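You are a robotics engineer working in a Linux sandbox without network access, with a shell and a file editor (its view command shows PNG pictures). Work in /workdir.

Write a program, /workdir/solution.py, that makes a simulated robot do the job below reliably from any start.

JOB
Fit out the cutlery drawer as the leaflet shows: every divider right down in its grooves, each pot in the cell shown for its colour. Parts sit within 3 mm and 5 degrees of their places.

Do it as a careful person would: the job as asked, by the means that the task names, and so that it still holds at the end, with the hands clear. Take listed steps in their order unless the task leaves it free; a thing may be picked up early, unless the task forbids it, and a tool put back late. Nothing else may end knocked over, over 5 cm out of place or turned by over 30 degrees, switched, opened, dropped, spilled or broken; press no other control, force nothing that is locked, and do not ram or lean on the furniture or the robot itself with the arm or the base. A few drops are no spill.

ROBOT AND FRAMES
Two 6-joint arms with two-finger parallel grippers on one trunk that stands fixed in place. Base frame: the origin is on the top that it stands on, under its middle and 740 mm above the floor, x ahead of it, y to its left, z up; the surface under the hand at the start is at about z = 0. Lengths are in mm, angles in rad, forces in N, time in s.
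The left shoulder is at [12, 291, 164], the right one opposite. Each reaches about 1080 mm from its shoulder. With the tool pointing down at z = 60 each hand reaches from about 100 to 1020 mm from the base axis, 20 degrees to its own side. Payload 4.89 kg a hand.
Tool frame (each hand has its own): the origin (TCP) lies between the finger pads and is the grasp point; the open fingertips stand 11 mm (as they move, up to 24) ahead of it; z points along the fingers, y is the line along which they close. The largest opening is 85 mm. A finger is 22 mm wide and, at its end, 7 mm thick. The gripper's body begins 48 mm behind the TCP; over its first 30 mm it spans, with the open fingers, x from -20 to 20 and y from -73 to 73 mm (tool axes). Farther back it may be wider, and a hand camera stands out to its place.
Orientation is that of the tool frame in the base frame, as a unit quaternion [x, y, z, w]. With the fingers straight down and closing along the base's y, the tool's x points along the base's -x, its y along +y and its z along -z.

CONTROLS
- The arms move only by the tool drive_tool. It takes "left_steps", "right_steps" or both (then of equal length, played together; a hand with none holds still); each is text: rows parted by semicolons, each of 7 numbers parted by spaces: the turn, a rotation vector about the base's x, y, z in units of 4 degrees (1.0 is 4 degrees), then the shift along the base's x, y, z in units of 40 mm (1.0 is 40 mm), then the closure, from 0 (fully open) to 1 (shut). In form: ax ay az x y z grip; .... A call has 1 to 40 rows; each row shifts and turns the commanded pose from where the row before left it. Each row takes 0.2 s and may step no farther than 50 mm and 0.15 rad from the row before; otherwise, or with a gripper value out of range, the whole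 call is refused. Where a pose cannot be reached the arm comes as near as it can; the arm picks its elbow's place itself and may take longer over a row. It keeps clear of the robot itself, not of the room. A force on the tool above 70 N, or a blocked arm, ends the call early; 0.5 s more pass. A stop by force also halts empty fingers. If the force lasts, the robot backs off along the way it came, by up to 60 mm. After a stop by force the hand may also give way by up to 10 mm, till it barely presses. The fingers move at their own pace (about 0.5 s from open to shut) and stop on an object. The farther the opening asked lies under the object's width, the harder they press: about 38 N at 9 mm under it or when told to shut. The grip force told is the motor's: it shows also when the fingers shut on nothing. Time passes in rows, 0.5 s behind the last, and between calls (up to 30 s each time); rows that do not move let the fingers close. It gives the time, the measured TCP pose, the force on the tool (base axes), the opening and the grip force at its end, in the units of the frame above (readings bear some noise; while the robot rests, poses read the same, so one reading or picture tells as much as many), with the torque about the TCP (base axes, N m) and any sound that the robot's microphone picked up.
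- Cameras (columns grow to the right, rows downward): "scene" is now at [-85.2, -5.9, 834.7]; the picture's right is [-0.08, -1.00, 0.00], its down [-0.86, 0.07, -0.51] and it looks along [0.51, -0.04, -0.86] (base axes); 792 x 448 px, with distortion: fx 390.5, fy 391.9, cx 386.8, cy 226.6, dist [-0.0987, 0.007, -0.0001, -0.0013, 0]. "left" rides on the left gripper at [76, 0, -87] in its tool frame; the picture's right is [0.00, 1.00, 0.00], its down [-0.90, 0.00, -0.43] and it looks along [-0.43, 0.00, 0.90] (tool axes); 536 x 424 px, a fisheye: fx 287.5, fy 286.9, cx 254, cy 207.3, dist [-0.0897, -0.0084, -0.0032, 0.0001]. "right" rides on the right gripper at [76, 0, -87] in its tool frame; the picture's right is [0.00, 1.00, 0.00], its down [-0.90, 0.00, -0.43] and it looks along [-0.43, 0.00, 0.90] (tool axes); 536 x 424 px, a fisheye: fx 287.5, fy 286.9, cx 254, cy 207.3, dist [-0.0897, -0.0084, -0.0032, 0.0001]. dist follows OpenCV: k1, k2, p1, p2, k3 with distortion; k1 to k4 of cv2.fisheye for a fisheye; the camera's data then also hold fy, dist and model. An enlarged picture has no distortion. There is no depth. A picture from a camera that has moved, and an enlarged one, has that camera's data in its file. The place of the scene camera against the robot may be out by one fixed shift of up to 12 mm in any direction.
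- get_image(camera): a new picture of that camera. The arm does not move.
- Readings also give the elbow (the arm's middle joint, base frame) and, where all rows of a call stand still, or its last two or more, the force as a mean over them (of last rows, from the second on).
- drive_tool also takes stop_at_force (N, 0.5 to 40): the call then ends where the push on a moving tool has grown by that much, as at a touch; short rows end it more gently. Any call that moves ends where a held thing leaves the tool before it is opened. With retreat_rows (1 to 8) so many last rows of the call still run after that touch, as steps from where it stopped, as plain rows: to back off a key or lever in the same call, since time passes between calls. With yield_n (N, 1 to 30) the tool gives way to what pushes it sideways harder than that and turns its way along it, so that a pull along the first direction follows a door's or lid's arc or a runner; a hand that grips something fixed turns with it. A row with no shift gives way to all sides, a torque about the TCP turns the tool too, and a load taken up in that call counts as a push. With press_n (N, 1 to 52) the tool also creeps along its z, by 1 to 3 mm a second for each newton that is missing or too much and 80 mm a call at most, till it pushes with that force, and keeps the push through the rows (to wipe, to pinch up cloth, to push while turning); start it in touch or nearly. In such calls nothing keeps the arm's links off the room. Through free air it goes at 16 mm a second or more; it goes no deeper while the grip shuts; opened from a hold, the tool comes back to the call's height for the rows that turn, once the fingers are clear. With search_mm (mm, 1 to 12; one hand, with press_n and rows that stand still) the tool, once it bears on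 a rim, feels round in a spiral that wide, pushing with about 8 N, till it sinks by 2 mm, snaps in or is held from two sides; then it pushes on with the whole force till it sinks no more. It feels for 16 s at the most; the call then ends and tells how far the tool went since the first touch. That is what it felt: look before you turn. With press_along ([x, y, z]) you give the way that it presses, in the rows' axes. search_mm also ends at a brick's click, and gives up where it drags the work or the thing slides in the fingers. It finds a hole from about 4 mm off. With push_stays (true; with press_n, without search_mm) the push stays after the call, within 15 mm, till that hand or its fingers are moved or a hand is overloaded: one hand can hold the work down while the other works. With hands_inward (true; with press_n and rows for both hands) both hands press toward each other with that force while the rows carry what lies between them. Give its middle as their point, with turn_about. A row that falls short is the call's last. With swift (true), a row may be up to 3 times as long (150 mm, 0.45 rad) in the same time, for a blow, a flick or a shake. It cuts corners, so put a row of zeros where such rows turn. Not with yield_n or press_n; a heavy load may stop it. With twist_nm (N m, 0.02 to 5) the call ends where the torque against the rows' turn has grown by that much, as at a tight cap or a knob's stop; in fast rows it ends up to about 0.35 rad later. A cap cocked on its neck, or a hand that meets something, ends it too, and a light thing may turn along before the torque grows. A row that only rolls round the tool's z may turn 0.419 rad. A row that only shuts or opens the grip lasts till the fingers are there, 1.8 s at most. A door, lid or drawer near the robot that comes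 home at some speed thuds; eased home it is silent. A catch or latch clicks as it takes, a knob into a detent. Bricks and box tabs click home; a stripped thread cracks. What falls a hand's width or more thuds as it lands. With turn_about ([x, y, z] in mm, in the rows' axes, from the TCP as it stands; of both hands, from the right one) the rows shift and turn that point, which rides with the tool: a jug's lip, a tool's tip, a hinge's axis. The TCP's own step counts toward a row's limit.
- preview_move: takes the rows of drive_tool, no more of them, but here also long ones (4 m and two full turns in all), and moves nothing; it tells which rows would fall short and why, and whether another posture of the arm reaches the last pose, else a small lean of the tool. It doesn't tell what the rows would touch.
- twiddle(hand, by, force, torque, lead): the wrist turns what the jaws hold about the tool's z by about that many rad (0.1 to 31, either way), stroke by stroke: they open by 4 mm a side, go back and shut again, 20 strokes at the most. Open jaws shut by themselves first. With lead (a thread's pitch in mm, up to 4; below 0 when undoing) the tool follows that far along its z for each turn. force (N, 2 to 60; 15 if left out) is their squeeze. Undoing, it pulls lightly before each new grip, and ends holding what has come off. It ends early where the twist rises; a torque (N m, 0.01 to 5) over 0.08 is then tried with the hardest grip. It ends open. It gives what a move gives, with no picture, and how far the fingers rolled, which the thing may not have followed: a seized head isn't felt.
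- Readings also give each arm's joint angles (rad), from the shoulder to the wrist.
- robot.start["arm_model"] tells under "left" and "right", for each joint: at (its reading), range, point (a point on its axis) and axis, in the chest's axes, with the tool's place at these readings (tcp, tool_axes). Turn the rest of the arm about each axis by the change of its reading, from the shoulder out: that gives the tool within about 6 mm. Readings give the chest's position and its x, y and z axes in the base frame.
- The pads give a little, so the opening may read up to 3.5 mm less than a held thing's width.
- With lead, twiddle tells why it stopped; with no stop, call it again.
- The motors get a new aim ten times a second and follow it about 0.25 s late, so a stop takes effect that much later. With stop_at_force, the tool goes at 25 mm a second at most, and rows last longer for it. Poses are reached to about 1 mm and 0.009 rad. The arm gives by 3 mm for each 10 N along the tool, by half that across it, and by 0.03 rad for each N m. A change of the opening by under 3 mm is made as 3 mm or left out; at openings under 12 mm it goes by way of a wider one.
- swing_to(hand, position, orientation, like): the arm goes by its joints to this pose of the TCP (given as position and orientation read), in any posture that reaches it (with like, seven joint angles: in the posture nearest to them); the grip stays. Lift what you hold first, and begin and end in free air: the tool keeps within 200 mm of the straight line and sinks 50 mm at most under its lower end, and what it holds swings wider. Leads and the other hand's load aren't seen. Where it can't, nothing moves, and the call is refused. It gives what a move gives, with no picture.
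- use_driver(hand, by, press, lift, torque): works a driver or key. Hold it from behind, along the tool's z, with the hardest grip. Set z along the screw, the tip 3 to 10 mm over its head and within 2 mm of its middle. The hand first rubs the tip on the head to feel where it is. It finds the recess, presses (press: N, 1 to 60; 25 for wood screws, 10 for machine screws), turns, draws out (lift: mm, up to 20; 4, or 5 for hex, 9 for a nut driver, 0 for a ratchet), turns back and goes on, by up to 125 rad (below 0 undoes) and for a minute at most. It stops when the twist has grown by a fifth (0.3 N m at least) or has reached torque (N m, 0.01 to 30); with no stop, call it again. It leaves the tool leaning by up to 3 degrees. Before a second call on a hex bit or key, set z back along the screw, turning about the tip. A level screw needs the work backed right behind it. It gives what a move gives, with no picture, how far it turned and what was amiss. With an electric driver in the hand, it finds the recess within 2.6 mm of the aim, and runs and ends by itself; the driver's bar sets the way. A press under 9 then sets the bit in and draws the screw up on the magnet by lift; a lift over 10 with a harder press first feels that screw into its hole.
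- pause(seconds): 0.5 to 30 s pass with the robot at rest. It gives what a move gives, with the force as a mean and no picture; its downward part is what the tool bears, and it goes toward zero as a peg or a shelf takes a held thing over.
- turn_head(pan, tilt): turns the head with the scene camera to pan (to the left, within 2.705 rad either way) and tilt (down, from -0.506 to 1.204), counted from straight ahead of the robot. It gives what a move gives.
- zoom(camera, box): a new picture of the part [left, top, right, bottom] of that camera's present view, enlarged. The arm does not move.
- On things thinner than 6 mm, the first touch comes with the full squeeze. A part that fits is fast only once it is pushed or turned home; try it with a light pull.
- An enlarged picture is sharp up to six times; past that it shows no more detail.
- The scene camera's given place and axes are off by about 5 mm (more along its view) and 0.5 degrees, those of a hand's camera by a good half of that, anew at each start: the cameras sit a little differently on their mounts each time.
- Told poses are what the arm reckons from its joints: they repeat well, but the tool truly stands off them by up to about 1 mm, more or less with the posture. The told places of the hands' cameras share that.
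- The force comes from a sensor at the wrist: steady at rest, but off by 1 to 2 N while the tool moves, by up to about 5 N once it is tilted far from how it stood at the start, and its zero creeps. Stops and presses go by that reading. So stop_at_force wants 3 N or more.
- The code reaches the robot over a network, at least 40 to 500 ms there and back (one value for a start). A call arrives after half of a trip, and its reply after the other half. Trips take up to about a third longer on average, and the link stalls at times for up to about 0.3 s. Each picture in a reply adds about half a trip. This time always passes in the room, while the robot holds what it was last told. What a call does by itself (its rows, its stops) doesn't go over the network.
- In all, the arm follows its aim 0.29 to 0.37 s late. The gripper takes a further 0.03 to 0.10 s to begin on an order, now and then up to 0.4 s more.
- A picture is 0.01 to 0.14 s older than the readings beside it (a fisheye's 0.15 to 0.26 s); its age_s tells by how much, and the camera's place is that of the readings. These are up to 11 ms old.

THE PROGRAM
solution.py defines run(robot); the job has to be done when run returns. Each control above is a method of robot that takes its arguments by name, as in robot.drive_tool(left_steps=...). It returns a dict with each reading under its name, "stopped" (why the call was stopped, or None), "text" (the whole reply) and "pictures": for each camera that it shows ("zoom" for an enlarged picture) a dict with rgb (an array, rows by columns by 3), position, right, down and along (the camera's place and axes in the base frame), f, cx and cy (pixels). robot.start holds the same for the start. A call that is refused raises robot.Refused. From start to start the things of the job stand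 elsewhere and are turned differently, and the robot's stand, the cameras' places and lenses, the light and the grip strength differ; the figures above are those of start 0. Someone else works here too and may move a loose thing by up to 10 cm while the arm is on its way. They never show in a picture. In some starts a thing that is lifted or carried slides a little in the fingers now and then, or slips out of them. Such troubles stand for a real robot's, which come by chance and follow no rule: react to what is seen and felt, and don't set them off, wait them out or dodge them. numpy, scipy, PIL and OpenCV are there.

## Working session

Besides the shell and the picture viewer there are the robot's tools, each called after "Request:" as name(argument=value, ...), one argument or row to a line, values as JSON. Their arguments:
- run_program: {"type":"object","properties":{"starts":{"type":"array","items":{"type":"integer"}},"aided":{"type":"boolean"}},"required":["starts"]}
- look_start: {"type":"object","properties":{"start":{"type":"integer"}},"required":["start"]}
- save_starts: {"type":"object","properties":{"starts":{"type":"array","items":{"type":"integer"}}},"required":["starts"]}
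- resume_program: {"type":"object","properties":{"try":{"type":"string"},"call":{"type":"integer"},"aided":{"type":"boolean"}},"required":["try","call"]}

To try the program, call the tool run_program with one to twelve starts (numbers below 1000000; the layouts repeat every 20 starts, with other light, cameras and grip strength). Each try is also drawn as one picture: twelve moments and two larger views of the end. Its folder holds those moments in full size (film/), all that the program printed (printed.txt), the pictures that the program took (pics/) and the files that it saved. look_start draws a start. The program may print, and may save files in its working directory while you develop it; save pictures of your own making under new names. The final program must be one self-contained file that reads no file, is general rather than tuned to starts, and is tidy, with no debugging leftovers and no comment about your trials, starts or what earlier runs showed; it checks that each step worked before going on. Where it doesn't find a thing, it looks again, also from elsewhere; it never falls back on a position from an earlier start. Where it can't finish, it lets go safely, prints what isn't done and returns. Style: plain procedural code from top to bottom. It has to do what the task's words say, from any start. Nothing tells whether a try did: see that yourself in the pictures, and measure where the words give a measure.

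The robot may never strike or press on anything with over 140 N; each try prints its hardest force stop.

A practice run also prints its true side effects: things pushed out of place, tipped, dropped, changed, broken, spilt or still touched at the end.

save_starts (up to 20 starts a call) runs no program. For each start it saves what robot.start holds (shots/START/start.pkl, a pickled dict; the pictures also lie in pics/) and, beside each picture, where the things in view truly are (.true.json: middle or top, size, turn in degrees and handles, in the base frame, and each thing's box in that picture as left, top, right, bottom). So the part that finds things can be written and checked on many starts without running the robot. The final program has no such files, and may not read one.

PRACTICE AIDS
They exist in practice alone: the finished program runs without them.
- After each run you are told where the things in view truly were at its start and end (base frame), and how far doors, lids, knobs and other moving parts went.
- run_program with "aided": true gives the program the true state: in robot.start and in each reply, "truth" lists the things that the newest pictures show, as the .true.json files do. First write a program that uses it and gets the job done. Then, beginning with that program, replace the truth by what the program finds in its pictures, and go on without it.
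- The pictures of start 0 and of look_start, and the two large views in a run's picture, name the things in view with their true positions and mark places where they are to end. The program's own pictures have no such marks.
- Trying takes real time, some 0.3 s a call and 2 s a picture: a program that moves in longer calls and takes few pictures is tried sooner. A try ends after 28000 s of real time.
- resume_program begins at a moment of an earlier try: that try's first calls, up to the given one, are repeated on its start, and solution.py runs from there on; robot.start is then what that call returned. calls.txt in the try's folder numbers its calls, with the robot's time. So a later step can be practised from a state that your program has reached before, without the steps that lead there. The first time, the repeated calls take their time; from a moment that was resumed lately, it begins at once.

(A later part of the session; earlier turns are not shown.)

```bash
cd /workdir && python3 -c "
import json,pickle
for i in range(20):
    d=pickle.load(open(f'shots/{i}/start.pkl','rb'))
    t=json.load(open(f'shots/{i}/pics/000_scene.true.json'))['things']
    b=[x for x in t if x['name']=='drawer parts board'][0]
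    bx,by=b['centre'][:2]
    s=f\"{i} board {bx:.0f},{by:.0f},{b['yaw']} \"
    for x in t:
        r=(round(x['centre'][0]-bx),round(x['centre'][1]-by),round(x['centre'][2]))
        if 'pot' in x['name']: s+=f\" {x['name'][0]}{r},{x['yaw']:.0f},t{x['tilt']}\"
        if 'leaf' in x['name']: s+=f\" L{r},{x['yaw']:.0f}\"
        if x['name']=='drawer box': s+=f\" B{r},{x['yaw']:.0f}\"
    print(s)
    dv=[(round(x['centre'][0]-bx),round(x['centre'][1]-by),x['yaw'],x['size']) for x in t if 'divider' in x['name']]
    if i==0: ref=dv; print(dv)
    elif dv!=ref: print('   DIFF',dv)
    print('     hands',d['left_position'],d['right_position'],d['left_orientation'],d['right_orientation'],{c:(p['f'],p['rgb'].shape[:2]) for c,p in d['pictures'].items()})
"
```

```text
0 board 370,-15,-90.0  g(47, -267, 39),99,t0 w(125, -250, 39),-90,t0 g(98, -440, 33),-33,t15 w(40, -350, 39),-90,t0 L(284, 131, 133),-91 B(-4, 0, 52),-90
[(0, 220, -90.0, [10.0, 247.0, 50.0]), (0, 265, -90.0, [10.0, 247.0, 50.0]), (0, 310, -90.0, [10.0, 247.0, 50.0]), (0, 355, 0.0, [307.0, 10.0, 50.0]), (-110, -250, -90.0, [71.0, 10.0, 50.0]), (-65, -250, -90.0, [71.0, 10.0, 50.0]), (-20, -250, -90.0, [71.0, 10.0, 50.0])]
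     hands [552.9, 93.6, 297.8] [538.8, -347.1, 309.7] [0.0, 1.0, 0.0, 0.0] [0.0, 1.0, 0.0, 0.0] {'scene': (390.5, (448, 792)), 'right': (287.5, (424, 536)), 'left': (287.5, (424, 536))}
1 board 370,-15,-90.0  g(40, -250, 39),-90,t0 w(125, -250, 39),-90,t0 g(144, -445, 27),95,t0 w(73, -324, 39),178,t0 L(330, 85, 133),-95 B(-4, 0, 52),-90
     hands [558.9, 49.4, 308.7] [473.4, -301.0, 333.4] [0.0, 1.0, 0.0, 0.0] [0.0, 1.0, 0.001, 0.0] {'scene': (428.5, (448, 792)), 'right': (287.5, (424, 536)), 'left': (287.5, (424, 536))}
2 board 370,85,-90.0  g(40, -250, 39),-90,t0 w(175, -273, 35),0,t18 g(70, -444, 27),-120,t0 w(40, -350, 39),-90,t0 L(284, 103, 133),-92 B(-4, 0, 52),-90
     hands [515.9, 221.2, 320.6] [512.2, -229.2, 361.5] [0.0, 1.0, 0.0, 0.001] [0.001, 1.0, 0.001, -0.001] {'scene': (380.3, (448, 792)), 'right': (287.5, (424, 536)), 'left': (287.5, (424, 536))}
3 board 320,-15,-90.0  g(40, -250, 39),-90,t0 w(125, -250, 39),-90,t0 g(158, -346, 39),177,t0 w(69, -440, 27),-73,t0 L(321, 79, 133),-93 B(-4, 0, 52),-90
     hands [468.1, 77.6, 360.4] [550.9, -451.1, 354.4] [0.0, 1.0, 0.0, 0.0] [0.0, 1.0, 0.0, 0.0] {'scene': (383.0, (448, 792)), 'right': (287.5, (424, 536)), 'left': (287.5, (424, 536))}
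4 board 370,85,-90.0  g(40, -250, 39),-90,t0 w(131, -263, 39),-112,t0 g(152, -370, 39),-38,t0 w(25, -417, 36),54,t13 L(300, 117, 133),-88 B(-4, 0, 52),-90
     hands [515.3, 221.9, 316.9] [583.3, -300.6, 305.2] [0.001, 1.0, 0.0, 0.0] [0.0, 1.0, 0.0, 0.0] {'scene': (420.0, (448, 792)), 'right': (287.5, (424, 536)), 'left': (287.5, (424, 536))}
5 board 370,35,-90.0  g(40, -250, 39),-90,t0 w(158, -270, 39),-160,t0 g(126, -449, 27),131,t0 w(32, -420, 35),-111,t13 L(304, 27, 133),-94 B(-4, 0, 52),-90
     hands [546.2, 127.7, 337.1] [554.5, -284.6, 278.2] [0.001, 1.0, -0.001, 0.0] [0.0, 1.0, -0.001, 0.0] {'scene': (362.9, (448, 792)), 'right': (287.5, (424, 536)), 'left': (287.5, (424, 536))}
6 board 370,-115,-90.0  g(40, -250, 39),-90,t0 w(118, -273, 39),7,t0 g(180, -350, 34),95,t17 w(40, -350, 39),-90,t0 L(313, 6, 133),-91 B(-4, 0, 52),-90
     hands [467.6, -81.7, 373.7] [391.9, -446.8, 283.4] [0.0, 1.0, 0.0, -0.001] [0.0, 1.0, 0.0, 0.0] {'scene': (425.2, (448, 792)), 'right': (287.5, (424, 536)), 'left': (287.5, (424, 536))}
7 board 320,-15,-90.0  g(40, -250, 39),-90,t0 w(120, -324, 39),-1,t0 g(160, -423, 35),65,t12 w(59, -435, 33),129,t10 B(-4, 0, 52),-90 L(312, 117, 133),-88
     hands [388.1, -20.1, 349.4] [415.0, -459.4, 341.5] [0.0, 1.0, 0.0, 0.0] [0.001, 1.0, -0.001, 0.001] {'scene': (419.1, (448, 792)), 'right': (287.5, (424, 536)), 'left': (287.5, (424, 536))}
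8 board 370,-15,-90.0  g(40, -250, 39),-90,t0 w(151, -270, 39),-31,t0 g(116, -435, 27),-1,t0 w(40, -350, 39),-90,t0 L(305, 19, 133),-93 B(-4, 0, 52),-90
     hands [559.2, 46.7, 304.6] [547.3, -483.1, 302.6] [0.0, 1.0, 0.0, 0.0] [0.0, 1.0, 0.0, 0.0] {'scene': (397.3, (448, 792)), 'right': (287.5, (424, 536)), 'left': (287.5, (424, 536))}
9 board 370,35,-90.0  g(40, -250, 39),-90,t0 w(125, -250, 39),-90,t0 g(144, -424, 35),-49,t12 w(30, -414, 36),70,t15 L(286, 2, 133),-89 B(-4, 0, 52),-90
     hands [638.4, 162.4, 273.2] [490.4, -270.8, 333.9] [0.0, 1.0, 0.0, 0.0] [0.0, 1.0, 0.001, 0.0] {'scene': (365.3, (448, 792)), 'right': (287.5, (424, 536)), 'left': (287.5, (424, 536))}
10 board 370,-65,-90.0  g(47, -264, 39),-174,t0 w(125, -250, 39),-90,t0 g(150, -426, 34),-62,t11 w(48, -438, 33),-50,t9 L(301, 1, 133),-88 B(-4, 0, 52),-90
     hands [475.0, 19.4, 275.5] [429.3, -510.3, 285.8] [0.0, 1.0, 0.0, 0.0] [0.0, 1.0, 0.0, 0.0] {'scene': (417.7, (448, 792)), 'right': (287.5, (424, 536)), 'left': (287.5, (424, 536))}
11 board 370,85,-90.0  g(40, -250, 39),-90,t0 w(126, -290, 39),-144,t0 g(147, -390, 39),-21,t0 w(40, -430, 34),109,t11 L(305, 49, 133),-86 B(-4, 0, 52),-90
     hands [533.6, 173.0, 285.6] [596.0, -322.2, 350.0] [0.0, 1.0, 0.0, 0.0] [0.0, 1.0, 0.0, 0.0] {'scene': (391.1, (448, 792)), 'right': (287.5, (424, 536)), 'left': (287.5, (424, 536))}
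12 board 370,35,-90.0  g(40, -250, 39),-90,t0 w(123, -309, 39),145,t0 g(123, -445, 27),129,t0 w(40, -350, 39),-90,t0 L(280, 87, 133),-90 B(-4, 0, 52),-90
     hands [539.5, 154.9, 322.0] [516.8, -368.6, 315.3] [0.0, 1.0, 0.0, 0.0] [0.0, 1.0, 0.0, 0.0] {'scene': (366.6, (448, 792)), 'right': (287.5, (424, 536)), 'left': (287.5, (424, 536))}
13 board 370,85,-90.0  g(40, -250, 39),-90,t0 w(125, -250, 39),-90,t0 g(144, -446, 27),-23,t0 w(21, -428, 27),-177,t0 L(294, -28, 133),-95 B(-4, 0, 52),-90
     hands [537.5, 161.0, 316.7] [514.1, -224.8, 342.4] [0.0, 1.0, 0.0, 0.0] [0.0, 1.0, 0.0, 0.0] {'scene': (378.2, (448, 792)), 'right': (287.5, (424, 536)), 'left': (287.5, (424, 536))}
14 board 320,-15,-90.0  g(46, -275, 39),-170,t0 w(125, -250, 39),-90,t0 g(125, -350, 39),-90,t0 w(92, -431, 27),-176,t0 L(320, 73, 133),-94 B(-4, 0, 52),-90
     hands [556.8, 69.2, 348.7] [465.5, -395.7, 346.1] [0.001, 1.0, 0.0, 0.0] [0.0, 1.0, -0.001, 0.0] {'scene': (366.6, (448, 792)), 'right': (287.5, (424, 536)), 'left': (287.5, (424, 536))}
15 board 320,-65,-90.0  g(40, -250, 39),-90,t0 w(125, -250, 39),-90,t0 g(125, -350, 39),-90,t0 w(40, -420, 35),-115,t13 B(-4, 0, 52),-90 L(289, -66, 133),-94
     hands [388.5, 1.7, 365.8] [482.7, -472.2, 348.6] [0.0, 1.0, 0.0, 0.001] [0.0, 1.0, 0.0, -0.001] {'scene': (372.9, (448, 792)), 'right': (287.5, (424, 536)), 'left': (287.5, (424, 536))}
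16 board 370,-65,-90.0  g(40, -250, 39),-90,t0 w(122, -281, 39),159,t0 g(163, -433, 33),-97,t12 w(39, -398, 39),116,t0 L(327, -24, 133),-90 B(-4, 0, 52),-90
     hands [559.4, -41.3, 316.2] [344.3, -757.1, 323.5] [0.0, 1.0, 0.0, 0.0] [0.0, 1.0, 0.0, 0.0] {'scene': (435.7, (448, 792)), 'right': (287.5, (424, 536)), 'left': (287.5, (424, 536))}
17 board 370,35,-90.0  g(40, -250, 39),-90,t0 w(159, -251, 39),147,t0 g(147, -374, 39),-161,t0 w(39, -426, 34),-69,t12 L(328, 66, 133),-91 B(-4, 0, 52),-90
     hands [536.3, 165.0, 364.4] [556.0, -290.4, 293.6] [0.0, 1.0, 0.0, 0.001] [0.0, 1.0, 0.0, 0.0] {'scene': (437.4, (448, 792)), 'right': (287.5, (424, 536)), 'left': (287.5, (424, 536))}
18 board 320,-65,-90.0  g(40, -250, 39),-90,t0 w(125, -250, 39),-90,t0 g(125, -350, 39),-90,t0 w(93, -449, 27),-82,t0 L(275, 13, 133),-90 B(-4, 0, 52),-90
     hands [560.8, -17.5, 332.3] [415.0, -446.4, 361.8] [0.0, 1.0, 0.0, 0.0] [0.001, 1.0, 0.0, -0.001] {'scene': (427.9, (448, 792)), 'right': (287.5, (424, 536)), 'left': (287.5, (424, 536))}
19 board 320,35,-90.0  g(40, -250, 39),-90,t0 w(157, -256, 39),2,t0 g(147, -437, 27),-79,t0 w(25, -343, 39),-104,t0 L(306, 91, 133),-83 B(-4, 0, 52),-90
     hands [532.9, 175.6, 357.2] [508.5, -363.3, 286.7] [0.0, 1.0, 0.0, -0.001] [0.0, 1.0, -0.001, 0.001] {'scene': (381.6, (448, 792)), 'right': (287.5, (424, 536)), 'left': (287.5, (424, 536))}
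```

```bash
cd /workdir && cat > solution.py <<'EOF'
import numpy as np
def run(robot):
    r=robot.drive_tool(left_steps=";".join(["0 0 0 -0.5 1 0.2 0"]*7), right_steps=";".join(["0 0 0 -0.3 -0.3 0.2 0"]*7))
    print(r['text'])
    print(r.keys(), r['pictures'].keys())
    r=robot.get_image(camera='scene')
    print(r['text'])
    r=robot.zoom(camera='scene',box=[205,45,415,195])
    print(r['text']); print({k:(v.shape if k=='rgb' else v) for k,v in r['pictures']['zoom'].items()})
    r=robot.zoom(camera='scene',box=[280,160,480,310])
    r=robot.zoom(camera='scene',box=[180,170,320,320])
    r=robot.zoom(camera='scene',box=[440,160,580,300])
    r=robot.zoom(camera='scene',box=[330,120,410,185])
    print(r['text']); print({k:(v.shape if k=='rgb' else v) for k,v in r['pictures']['zoom'].items()})
EOF
```

```text
(no output)
```

Request:
run_program(
  starts=[0],
  aided=true,
)

```text
start 0: the program ran to its end; ended at 3 s after 7 calls; force stops 0; side effects: none; picture: runs/002_start0/film.png
truly, at the start (base frame, mm): lengthwise divider middle [370.0, 205.0, 37.0], turned -90.0 degrees; lengthwise divider middle [370.0, 250.0, 37.0], turned -90.0 degrees; lengthwise divider middle [370.0, 295.0, 37.0], turned -90.0 degrees; cross divider middle [370.0, 340.0, 37.0], turned 0.0 degrees; short divider middle [260.0, -265.0, 37.0], turned -90.0 degrees; short divider middle [305.0, -265.0, 37.0], turned -90.0 degrees; short divider middle [350.0, -265.0, 37.0], turned -90.0 degrees; green pot middle [417.0, -282.0, 39.0], turned 99.0 degrees; white pot middle [495.0, -265.0, 39.0], turned -90.0 degrees; green pot middle [468.0, -455.0, 33.0], turned -33.0 degrees; white pot middle [410.0, -365.0, 39.0], turned -90.0 degrees; cutlery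 drawer leaflet middle [654.0, 116.0, 133.0], turned -91.0 degrees; orange t-shirt middle [672.0, -433.0, 44.0], its own corners (two of the hem, then the upper outer ends) [[680.0, -527.0, 3.0], [654.0, -423.0, 2.0], [801.0, -514.0, 12.0], [613.0, -502.0, 1.0]], the middle of its top edge [704.0, -323.0, 5.0], 12% lying open; drawer box middle [366.0, -15.0, 52.0], turned -90.0 degrees; drawer parts board middle [370.0, -15.0, 13.0], turned -90.0 degrees
truly, at the end (base frame, mm): lengthwise divider middle [370.0, 205.0, 37.0], turned -90.0 degrees; lengthwise divider middle [370.0, 250.0, 37.0], turned -90.0 degrees; lengthwise divider middle [370.0, 295.0, 37.0], turned -90.0 degrees; cross divider middle [370.0, 340.0, 37.0], turned 0.0 degrees; short divider middle [260.0, -265.0, 37.0], turned -90.0 degrees; short divider middle [305.0, -265.0, 37.0], turned -90.0 degrees; short divider middle [350.0, -265.0, 37.0], turned -90.0 degrees; green pot middle [417.0, -282.0, 39.0], turned 99.0 degrees; white pot middle [495.0, -265.0, 39.0], turned -90.0 degrees; green pot middle [468.0, -455.0, 33.0], turned -33.0 degrees; white pot middle [410.0, -365.0, 39.0], turned -90.0 degrees; orange t-shirt middle [672.0, -433.0, 44.0], its own corners (two of the hem, then the upper outer ends) [[680.0, -527.0, 3.0], [654.0, -423.0, 2.0], [801.0, -514.0, 12.0], [613.0, -502.0, 1.0]], the middle of its top edge [704.0, -323.0, 5.0], 12% lying open; cutlery drawer leaflet middle [654.0, 116.0, 133.0], turned -91.0 degrees
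time: 2.1
left_position: [412.5, 373.1, 353.7]
left_orientation: [0.0, 1.0, -0.002, 0.002]
left_contact_force: [0.5, 0.2, 0.2]
left_wrist_torque: [-0.02, 0.07, 0.01]
left_width: 85.2
left_gripper_force: 0.0
left_joint angles: [-0.257, -0.389, 0.0, 1.862, 1.475, 1.566, -0.257]
left_elbow: [-93.8, 372.0, 557.0]
right_position: [454.7, -430.4, 365.8]
right_orientation: [0.0, 1.0, 0.0, 0.001]
right_contact_force: [0.4, -0.1, -0.1]
right_wrist_torque: [0.03, 0.07, 0.0]
right_width: 85.2
right_gripper_force: 0.1
right_joint angles: [-0.374, -0.284, 0.0, 1.763, 1.48, 1.571, -0.374]
right_elbow: [-48.0, -370.0, 572.1]
left joints allow a turn about the tool's z of: [2.793, -3.316]
right joints allow a turn about the tool's z of: [3.316, -2.618]
chest position: [0.1, 0.3, 164.0]
chest axes: [[1.0, 0.0001, 0.0], [-0.0001, 1.0, 0.0], [0.0, 0.0, 1.0]]
head pan, tilt: [-0.079, 1.04]
dict_keys(['stopped', 'text', 'time', 'left_position', 'left_orientation', 'left_contact_force', 'left_wrist_torque', 'left_width', 'left_gripper_force', 'left_joint angles', 'left_elbow', 'right_position', 'right_orientation', 'right_contact_force', 'right_wrist_torque', 'right_width', 'right_gripper_force', 'right_joint angles', 'right_elbow', "left joints allow a turn about the tool's z of", "right joints allow a turn about the tool's z of", 'chest position', 'chest axes', 'head pan, tilt', 'truth', 'pictures']) dict_keys([])
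taken
2.84 times; it has an f, cx and cy of its own
{'position': array([-85.2,  -5.9, 834.7]), 'right': array([-0.0777, -0.997 ,  0.    ]), 'down': array([-0.8596,  0.067 , -0.5065]), 'along': array([ 0.505 , -0.0394, -0.8622]), 'f': 1107.7, 'cx': 624.2, 'cy': 536.5, 'age_s': 0.026, 'rgb': (447, 792, 3)}
6.81 times; it has an f, cx and cy of its own
{'position': array([-85.2,  -5.9, 834.7]), 'right': array([-0.0778, -0.997 ,  0.    ]), 'down': array([-0.8596,  0.067 , -0.5065]), 'along': array([ 0.505 , -0.0394, -0.8622]), 'f': 2659.7, 'cx': 511.3, 'cy': 729.8, 'age_s': 0.034, 'rgb': (447, 792, 3)}
```

```bash
cd /workdir && ls -R runs/002_start0 && cat runs/002_start0/calls.txt
```

```text
runs/002_start0:
calls.txt
film
film.png
pics
printed.txt
solution.py

runs/002_start0/film:
00_0s.png
01_0s.png
02_0s.png
03_2s.png
04_2s.png
05_2s.png
06_2s.png
07_2s.png
08_2s.png
09_3s.png
10_3s.png
11_3s.png

runs/002_start0/pics:
000_left.json
000_left.png
000_right.json
000_right.png
000_scene.json
000_scene.png
002_scene.json
002_scene.png
003_zoom.json
003_zoom.png
004_zoom.json
004_zoom.png
005_zoom.json
005_zoom.png
006_zoom.json
006_zoom.png
007_zoom.json
007_zoom.png
1 2.1 s drive_tool
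2 2.2 s get_image
3 2.3 s zoom
4 2.4 s zoom
5 2.5 s zoom
6 2.6 s zoom
7 2.7 s zoom
```

View /workdir/runs/002_start0/film.png

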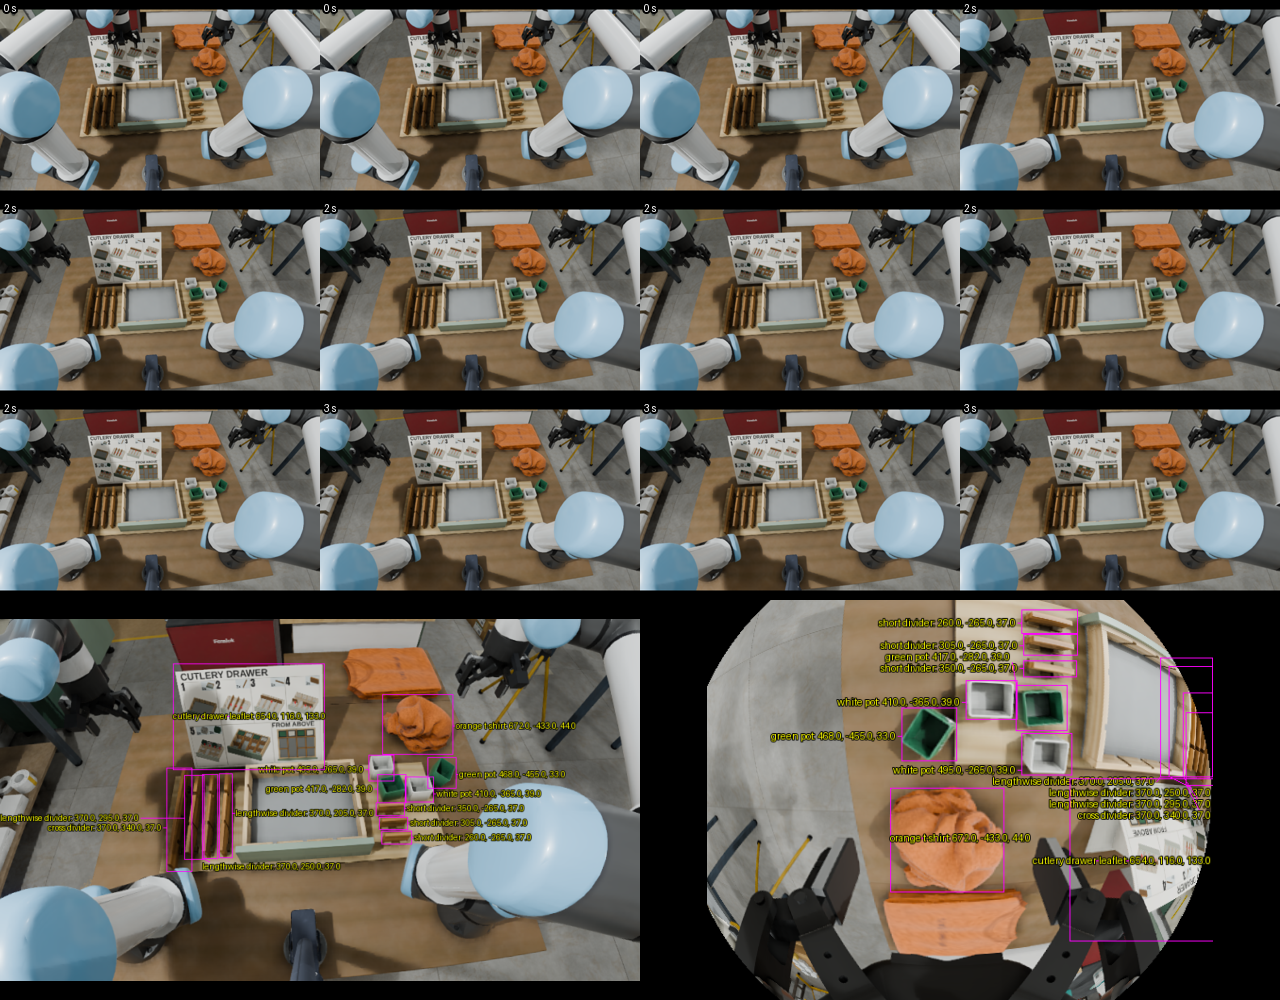

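```bash
cd /workdir && python3 -c "
import cv2, numpy as np
ims=[cv2.imread(f'runs/002_start0/pics/00{i}_zoom.png') for i in range(3,8)]
cv2.imwrite('v/a.png',cv2.resize(ims[0],None,fx=1.8,fy=1.8,interpolation=cv2.INTER_CUBIC))
cv2.imwrite('v/b.png',np.vstack([np.hstack(ims[1:3]),np.hstack(ims[3:5])]))
"
```

```text
(no output)
```

View /workdir/v/a.png

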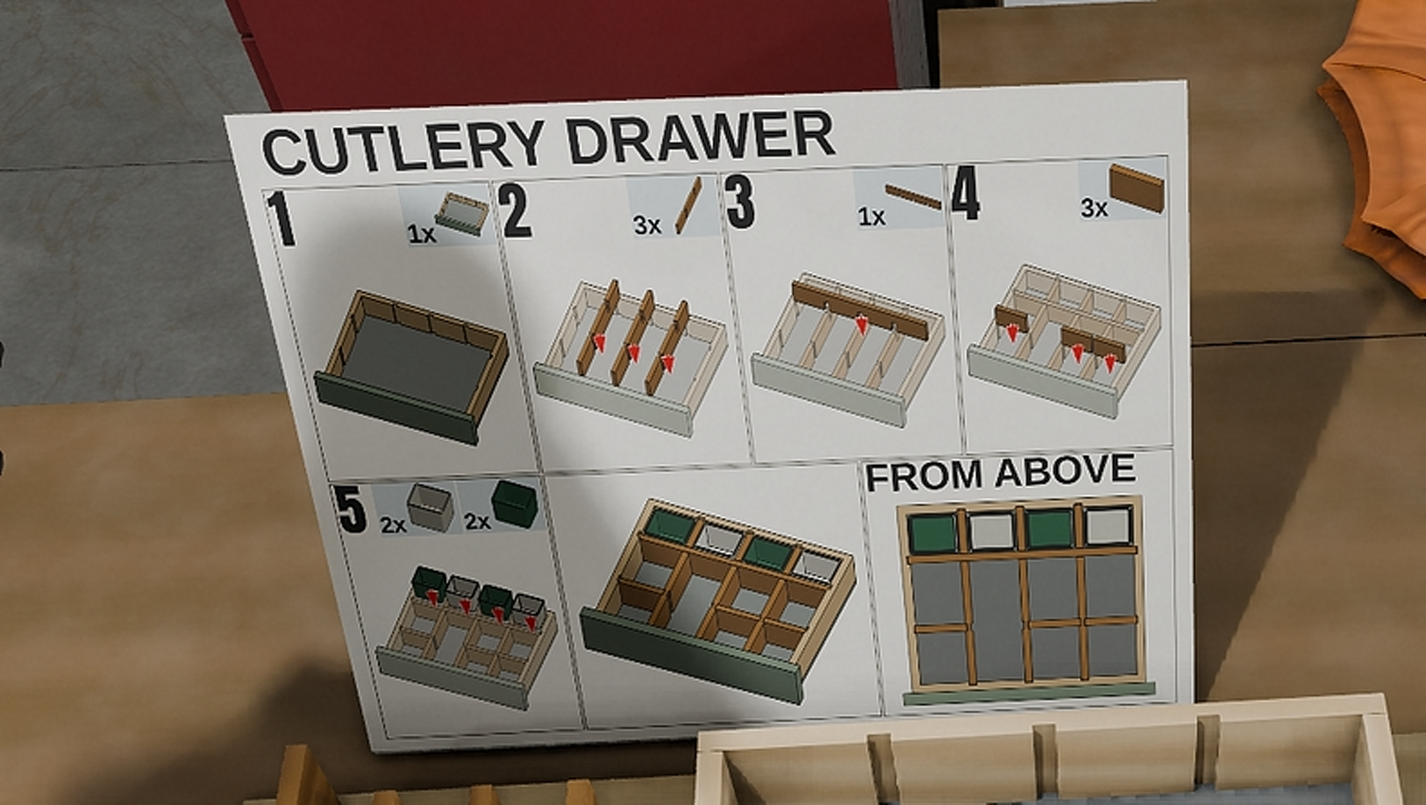

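View /workdir/v/b.png

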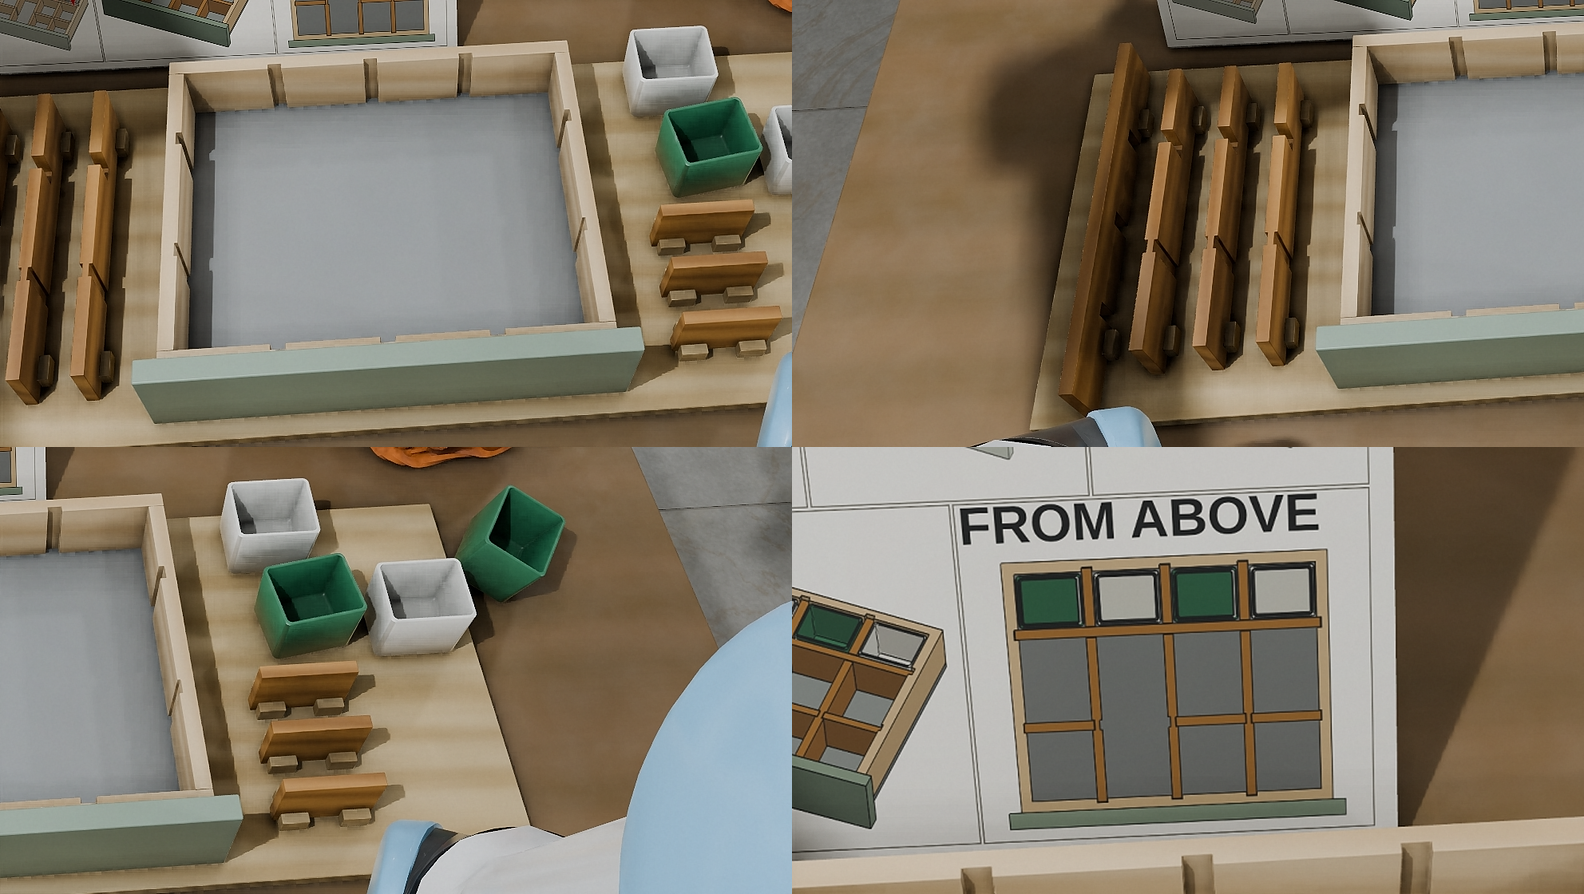

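```bash
cd /workdir && cat > lib0.py <<'EOF'
import numpy as np, pickle, cv2
from scipy.spatial.transform import Rotation as Rot
DOWN=Rot.from_quat([0,1,0,0])
class S: pass
def tool(yaw=0,pitch=0):
    return Rot.from_euler('z',yaw,degrees=True)*Rot.from_euler('y',pitch,degrees=True)*DOWN
def rows(r,hand,pos,rot,grip,n=None,step=30):
    p=np.array(r[hand+'_position']); R=Rot.from_quat(r[hand+'_orientation'])
    d=np.array(pos,float)-p; w=(rot*R.inv()).as_rotvec()
    n=n or int(max(1,np.ceil(np.linalg.norm(d)/step),np.ceil(np.linalg.norm(w)/0.12)))
    v=list(w/n/np.radians(4))+list(d/n/40)+[grip]
    return [" ".join(f"{x:.5f}" for x in v)]*n
def move(robot,hand,pos,rot,grip=0,step=30,hold=1,**kw):
    rr=rows(S.r,hand,pos,rot,grip,step=step)+[f"0 0 0 0 0 0 {grip}"]*hold
    S.r=robot.drive_tool(**{hand+'_steps':";".join(rr)},**kw)
    r=S.r
    e=(Rot.from_quat(r[hand+'_orientation'])*rot.inv()).as_rotvec()
    print(hand,'t',r['time'],'to',np.round(pos,1),'err',np.round(np.array(r[hand+'_position'])-pos,2),np.round(e,4),'F',r[hand+'_contact_force'],r[hand+'_wrist_torque'],'w',r[hand+'_width'],r[hand+'_gripper_force'],r['stopped'])
    return r
LOG=[]
def snap(robot,hand,box=None):
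    r=robot.zoom(camera=hand,box=box) if box else robot.get_image(camera=hand)
    p=r['pictures']['zoom' if box else hand]
    LOG.append(dict(pic=p,hand=hand,r={k:v for k,v in S.r.items() if k!='pictures'},box=box,truth=r.get('truth')))
    print('snap',len(LOG)-1,box,list(r.keys()),{k:(v.shape if k=='rgb' else v) for k,v in p.items()})
    return p
EOF
cat lib0.py > solution.py; cat >> solution.py <<'EOF'
def run(robot):
    S.r=robot.start
    move(robot,'left',[370,-15,330],tool(0),hold=2)
    snap(robot,'left'); snap(robot,'left',[0,0,536,424]); snap(robot,'left',[100,0,400,250])
    move(robot,'left',[370,-15,330],tool(0),hold=2)
    move(robot,'left',[330,-15,300],tool(0,20),hold=2)
    move(robot,'left',[330,-15,300],tool(0,20),hold=2)
    snap(robot,'left'); snap(robot,'left',[60,40,460,340])
    move(robot,'left',[480,-15,150],tool(0),hold=2)
    snap(robot,'left'); snap(robot,'left',[160,30,360,180]);snap(robot,'left',[0,30,200,180])
    move(robot,'left',[370,250,160],tool(0),hold=2)
    snap(robot,'left'); snap(robot,'left',[130,0,400,220])
    move(robot,'left',[370,200,160],tool(90),hold=2)
    snap(robot,'left'); snap(robot,'left',[60,20,460,300])
    move(robot,'left',[370,400,250],tool(90),hold=2)
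    pickle.dump(LOG,open('log.pkl','wb'))
EOF
```

```text
(no output)
```

Request:
run_program(
  starts=[0],
  aided=true,
)

```text
start 0: the program ran to its end; ended at 21 s after 20 calls; force stops 0; side effects: none; picture: runs/003_start0/film.png
truly, at the start (base frame, mm): lengthwise divider middle [370.0, 205.0, 37.0], turned -90.0 degrees; lengthwise divider middle [370.0, 250.0, 37.0], turned -90.0 degrees; lengthwise divider middle [370.0, 295.0, 37.0], turned -90.0 degrees; cross divider middle [370.0, 340.0, 37.0], turned 0.0 degrees; short divider middle [260.0, -265.0, 37.0], turned -90.0 degrees; short divider middle [305.0, -265.0, 37.0], turned -90.0 degrees; short divider middle [350.0, -265.0, 37.0], turned -90.0 degrees; green pot middle [417.0, -282.0, 39.0], turned 99.0 degrees; white pot middle [495.0, -265.0, 39.0], turned -90.0 degrees; green pot middle [468.0, -455.0, 33.0], turned -33.0 degrees; white pot middle [410.0, -365.0, 39.0], turned -90.0 degrees; cutlery drawer leaflet middle [654.0, 116.0, 133.0], turned -91.0 degrees; orange t-shirt middle [672.0, -433.0, 44.0], its own corners (two of the hem, then the upper outer ends) [[680.0, -527.0, 3.0], [654.0, -423.0, 2.0], [801.0, -514.0, 12.0], [613.0, -502.0, 1.0]], the middle of its top edge [704.0, -323.0, 5.0], 12% lying open; drawer box middle [366.0, -15.0, 52.0], turned -90.0 degrees; drawer parts board middle [370.0, -15.0, 13.0], turned -90.0 degrees
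truly, at the end (base frame, mm): lengthwise divider middle [370.0, 205.0, 37.0], turned -90.0 degrees; lengthwise divider middle [370.0, 250.0, 37.0], turned -90.0 degrees; lengthwise divider middle [370.0, 295.0, 37.0], turned -90.0 degrees; cross divider middle [370.0, 340.0, 37.0], turned 0.0 degrees; short divider middle [260.0, -265.0, 37.0], turned -90.0 degrees; short divider middle [305.0, -265.0, 37.0], turned -90.0 degrees; short divider middle [350.0, -265.0, 37.0], turned -90.0 degrees; green pot middle [417.0, -282.0, 39.0], turned 99.0 degrees; white pot middle [495.0, -265.0, 39.0], turned -90.0 degrees; green pot middle [468.0, -455.0, 33.0], turned -33.0 degrees; white pot middle [410.0, -365.0, 39.0], turned -90.0 degrees; orange t-shirt middle [672.0, -433.0, 44.0], its own corners (two of the hem, then the upper outer ends) [[680.0, -527.0, 3.0], [654.0, -423.0, 2.0], [801.0, -514.0, 12.0], [613.0, -502.0, 1.0]], the middle of its top edge [704.0, -323.0, 5.0], 12% lying open; cutlery drawer leaflet middle [654.0, 116.0, 133.0], turned -91.0 degrees
0027,  1.    , -0.0047]), 'down': array([ 9.016e-01, -4.000e-04,  4.324e-01]), 'along': array([ 0.4324, -0.0054, -0.9016]), 'f': 586.8, 'cx': 249.1, 'cy': 536.1, 'age_s': 0.212, 'rgb': (536, 536, 3)}
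snap 7 [0, 30, 200, 180] ['stopped', 'text', '0.91 times; it has an f, cx and cy of its own', 'truth', 'pictures'] {'position': array([403.5, -14.7, 236.4]), 'right': array([ 0.0027,  1.    , -0.0047]), 'down': array([ 9.016e-01, -4.000e-04,  4.324e-01]), 'along': array([ 0.4324, -0.0054, -0.9016]), 'f': 261.8, 'cx': 561.2, 'cy': 561.2, 'age_s': 0.212, 'rgb': (536, 536, 3)}
left t 13.7 to [370 250 160] err [ 0.2 -0.6 -0.3] [0.    0.002 0.006] F [0.6, -0.6, 0.2] [0.09, 0.1, 0.0] w 85.2 0.1 None
snap 8 None ['stopped', 'text', 'taken', 'truth', 'pictures'] {'position': array([294.1, 248.9, 246.1]), 'right': array([-4.7e-03,  1.0e+00,  5.0e-04]), 'down': array([0.9028, 0.0041, 0.4299]), 'along': array([ 0.4299,  0.0024, -0.9028]), 'f': 287.5, 'cx': 254.0, 'cy': 207.3, 'fy': 286.9, 'dist': array([-0.0897, -0.0084, -0.0032,  0.0001]), 'model': 'fisheye', 'age_s': 0.216, 'rgb': (424, 536, 3)}
snap 9 [130, 0, 400, 220] ['stopped', 'text', '1.23 times; it has an f, cx and cy of its own', 'truth', 'pictures'] {'position': array([294.1, 248.8, 246.1]), 'right': array([-4.7e-03,  1.0e+00,  5.0e-04]), 'down': array([0.9028, 0.0041, 0.43  ]), 'along': array([ 0.43  ,  0.0025, -0.9028]), 'f': 352.3, 'cx': 236.0, 'cy': 472.3, 'age_s': 0.216, 'rgb': (536, 536, 3)}
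left t 17.8 to [370 200 160] err [0.1 0.7 0.2] [ 0.0014  0.0042 -0.0057] F [-0.1, 0.4, 0.1] [-0.06, 0.0, 0.01] w 85.2 0.1 None
snap 10 None ['stopped', 'text', 'taken', 'truth', 'pictures'] {'position': array([370.1, 124. , 246.7]), 'right': array([-1.    ,  0.0053,  0.0026]), 'down': array([0.0059, 0.9015, 0.4326]), 'along': array([-1.000e-04,  4.326e-01, -9.015e-01]), 'f': 287.5, 'cx': 254.0, 'cy': 207.3, 'fy': 286.9, 'dist': array([-0.0897, -0.0084, -0.0032,  0.0001]), 'model': 'fisheye', 'age_s': 0.216, 'rgb': (424, 536, 3)}
snap 11 [60, 20, 460, 300] ['stopped', 'text', '0.67 times; it has an f, cx and cy of its own', 'truth', 'pictures'] {'position': array([370.1, 124. , 246.7]), 'right': array([-1.    ,  0.0054,  0.0026]), 'down': array([0.006 , 0.9015, 0.4326]), 'along': array([ 0.    ,  0.4326, -0.9016]), 'f': 191.7, 'cx': 247.1, 'cy': 355.0, 'age_s': 0.216, 'rgb': (536, 536, 3)}
left t 20.8 to [370 400 250] err [ 0.2 -0.6 -0.4] [ 0.0042 -0.0014  0.0028] F [0.2, -0.2, 0.0] [0.04, 0.02, 0.0] w 85.2 0.1 None
```

```bash
cd /workdir && ls . runs/003_start0 runs/003_start0/pics && grep -v ^snap runs/003_start0/printed.txt; python3 -c "
import cv2, numpy as np, pickle,glob
f=glob.glob('runs/003_start0/**/log.pkl',recursive=True)+glob.glob('log.pkl')
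print(f)
L=pickle.load(open(f[0],'rb'))
ims=[]
for i,l in enumerate(L):
    im=np.zeros((536,536,3),np.uint8); a=l['pic']['rgb'][:,:,::-1]; im[:a.shape[0]]=a
    print(i,l['box'],l['pic']['f'],l['pic']['cx'],l['pic']['cy'])
    ims.append(im)
cv2.imwrite('v/a.png',np.vstack([np.hstack(ims[0:3]),np.hstack(ims[3:6])]))
cv2.imwrite('v/b.png',np.vstack([np.hstack(ims[6:9]),np.hstack(ims[9:12])]))
"
```

```text
.:
lib0.py
pics
runs
shots
solution.py
start0
v

runs/003_start0:
calls.txt
film
film.png
log.pkl
pics
printed.txt
solution.py

runs/003_start0/pics:
000_left.json
000_left.png
000_right.json
000_right.png
000_scene.json
000_scene.png
002_left.json
002_left.png
003_zoom.json
003_zoom.png
004_zoom.json
004_zoom.png
009_left.json
009_left.png
010_zoom.json
010_zoom.png
012_left.json
012_left.png
013_zoom.json
013_zoom.png
014_zoom.json
014_zoom.png
017_left.json
017_left.png
018_zoom.json
018_zoom.png
020_left.json
020_left.png
021_zoom.json
021_zoom.png
left t 2.7 to [370 -15 330] err [-0.3 -0.1 -0.8] [0. 0. 0.] F [0.7, 0.6, -0.3] [-0.08, 0.11, 0.0] w 85.2 0.0 None
left t 4.3 to [370 -15 330] err [-0.1 -0.2  0.1] [0. 0. 0.] F [0.3, 0.5, 0.1] [-0.06, 0.06, 0.01] w 85.2 0.0 None
left t 6.1 to [330 -15 300] err [ 0.3 -0.3  0.8] [-0.0039  0.0006  0.0007] F [0.9, 0.2, 0.7] [-0.03, 0.11, 0.02] w 85.2 0.0 None
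left t 7.4 to [330 -15 300] err [-0.3  0.5 -0.2] [ 0.0075  0.0006 -0.0034] F [0.5, 0.3, 0.7] [-0.03, 0.06, 0.02] w 85.2 0.0 None
left t 10.3 to [480 -15 150] err [ 0.1 -0.2  0.1] [-0.006 -0.002 -0.002] F [0.2, 0.4, 0.4] [-0.05, 0.04, 0.0] w 85.2 0.0 None
left t 13.7 to [370 250 160] err [ 0.2 -0.6 -0.3] [0.    0.002 0.006] F [0.6, -0.6, 0.2] [0.09, 0.1, 0.0] w 85.2 0.1 None
left t 17.8 to [370 200 160] err [0.1 0.7 0.2] [ 0.0014  0.0042 -0.0057] F [-0.1, 0.4, 0.1] [-0.06, 0.0, 0.01] w 85.2 0.1 None
left t 20.8 to [370 400 250] err [ 0.2 -0.6 -0.4] [ 0.0042 -0.0014  0.0028] F [0.2, -0.2, 0.0] [0.04, 0.02, 0.0] w 85.2 0.1 None
['runs/003_start0/log.pkl']
0 None 287.5 254.0 207.3
1 [0, 0, 536, 424] 124.9 267.8 267.8
2 [100, 0, 400, 250] 301.1 279.6 430.5
3 None 287.5 254.0 207.3
4 [60, 40, 460, 340] 217.2 249.9 304.6
5 None 287.5 254.0 207.3
6 [160, 30, 360, 180] 586.8 249.1 536.1
7 [0, 30, 200, 180] 261.8 561.2 561.2
8 None 287.5 254.0 207.3
9 [130, 0, 400, 220] 352.3 236.0 472.3
10 None 287.5 254.0 207.3
11 [60, 20, 460, 300] 191.7 247.1 355.0
```

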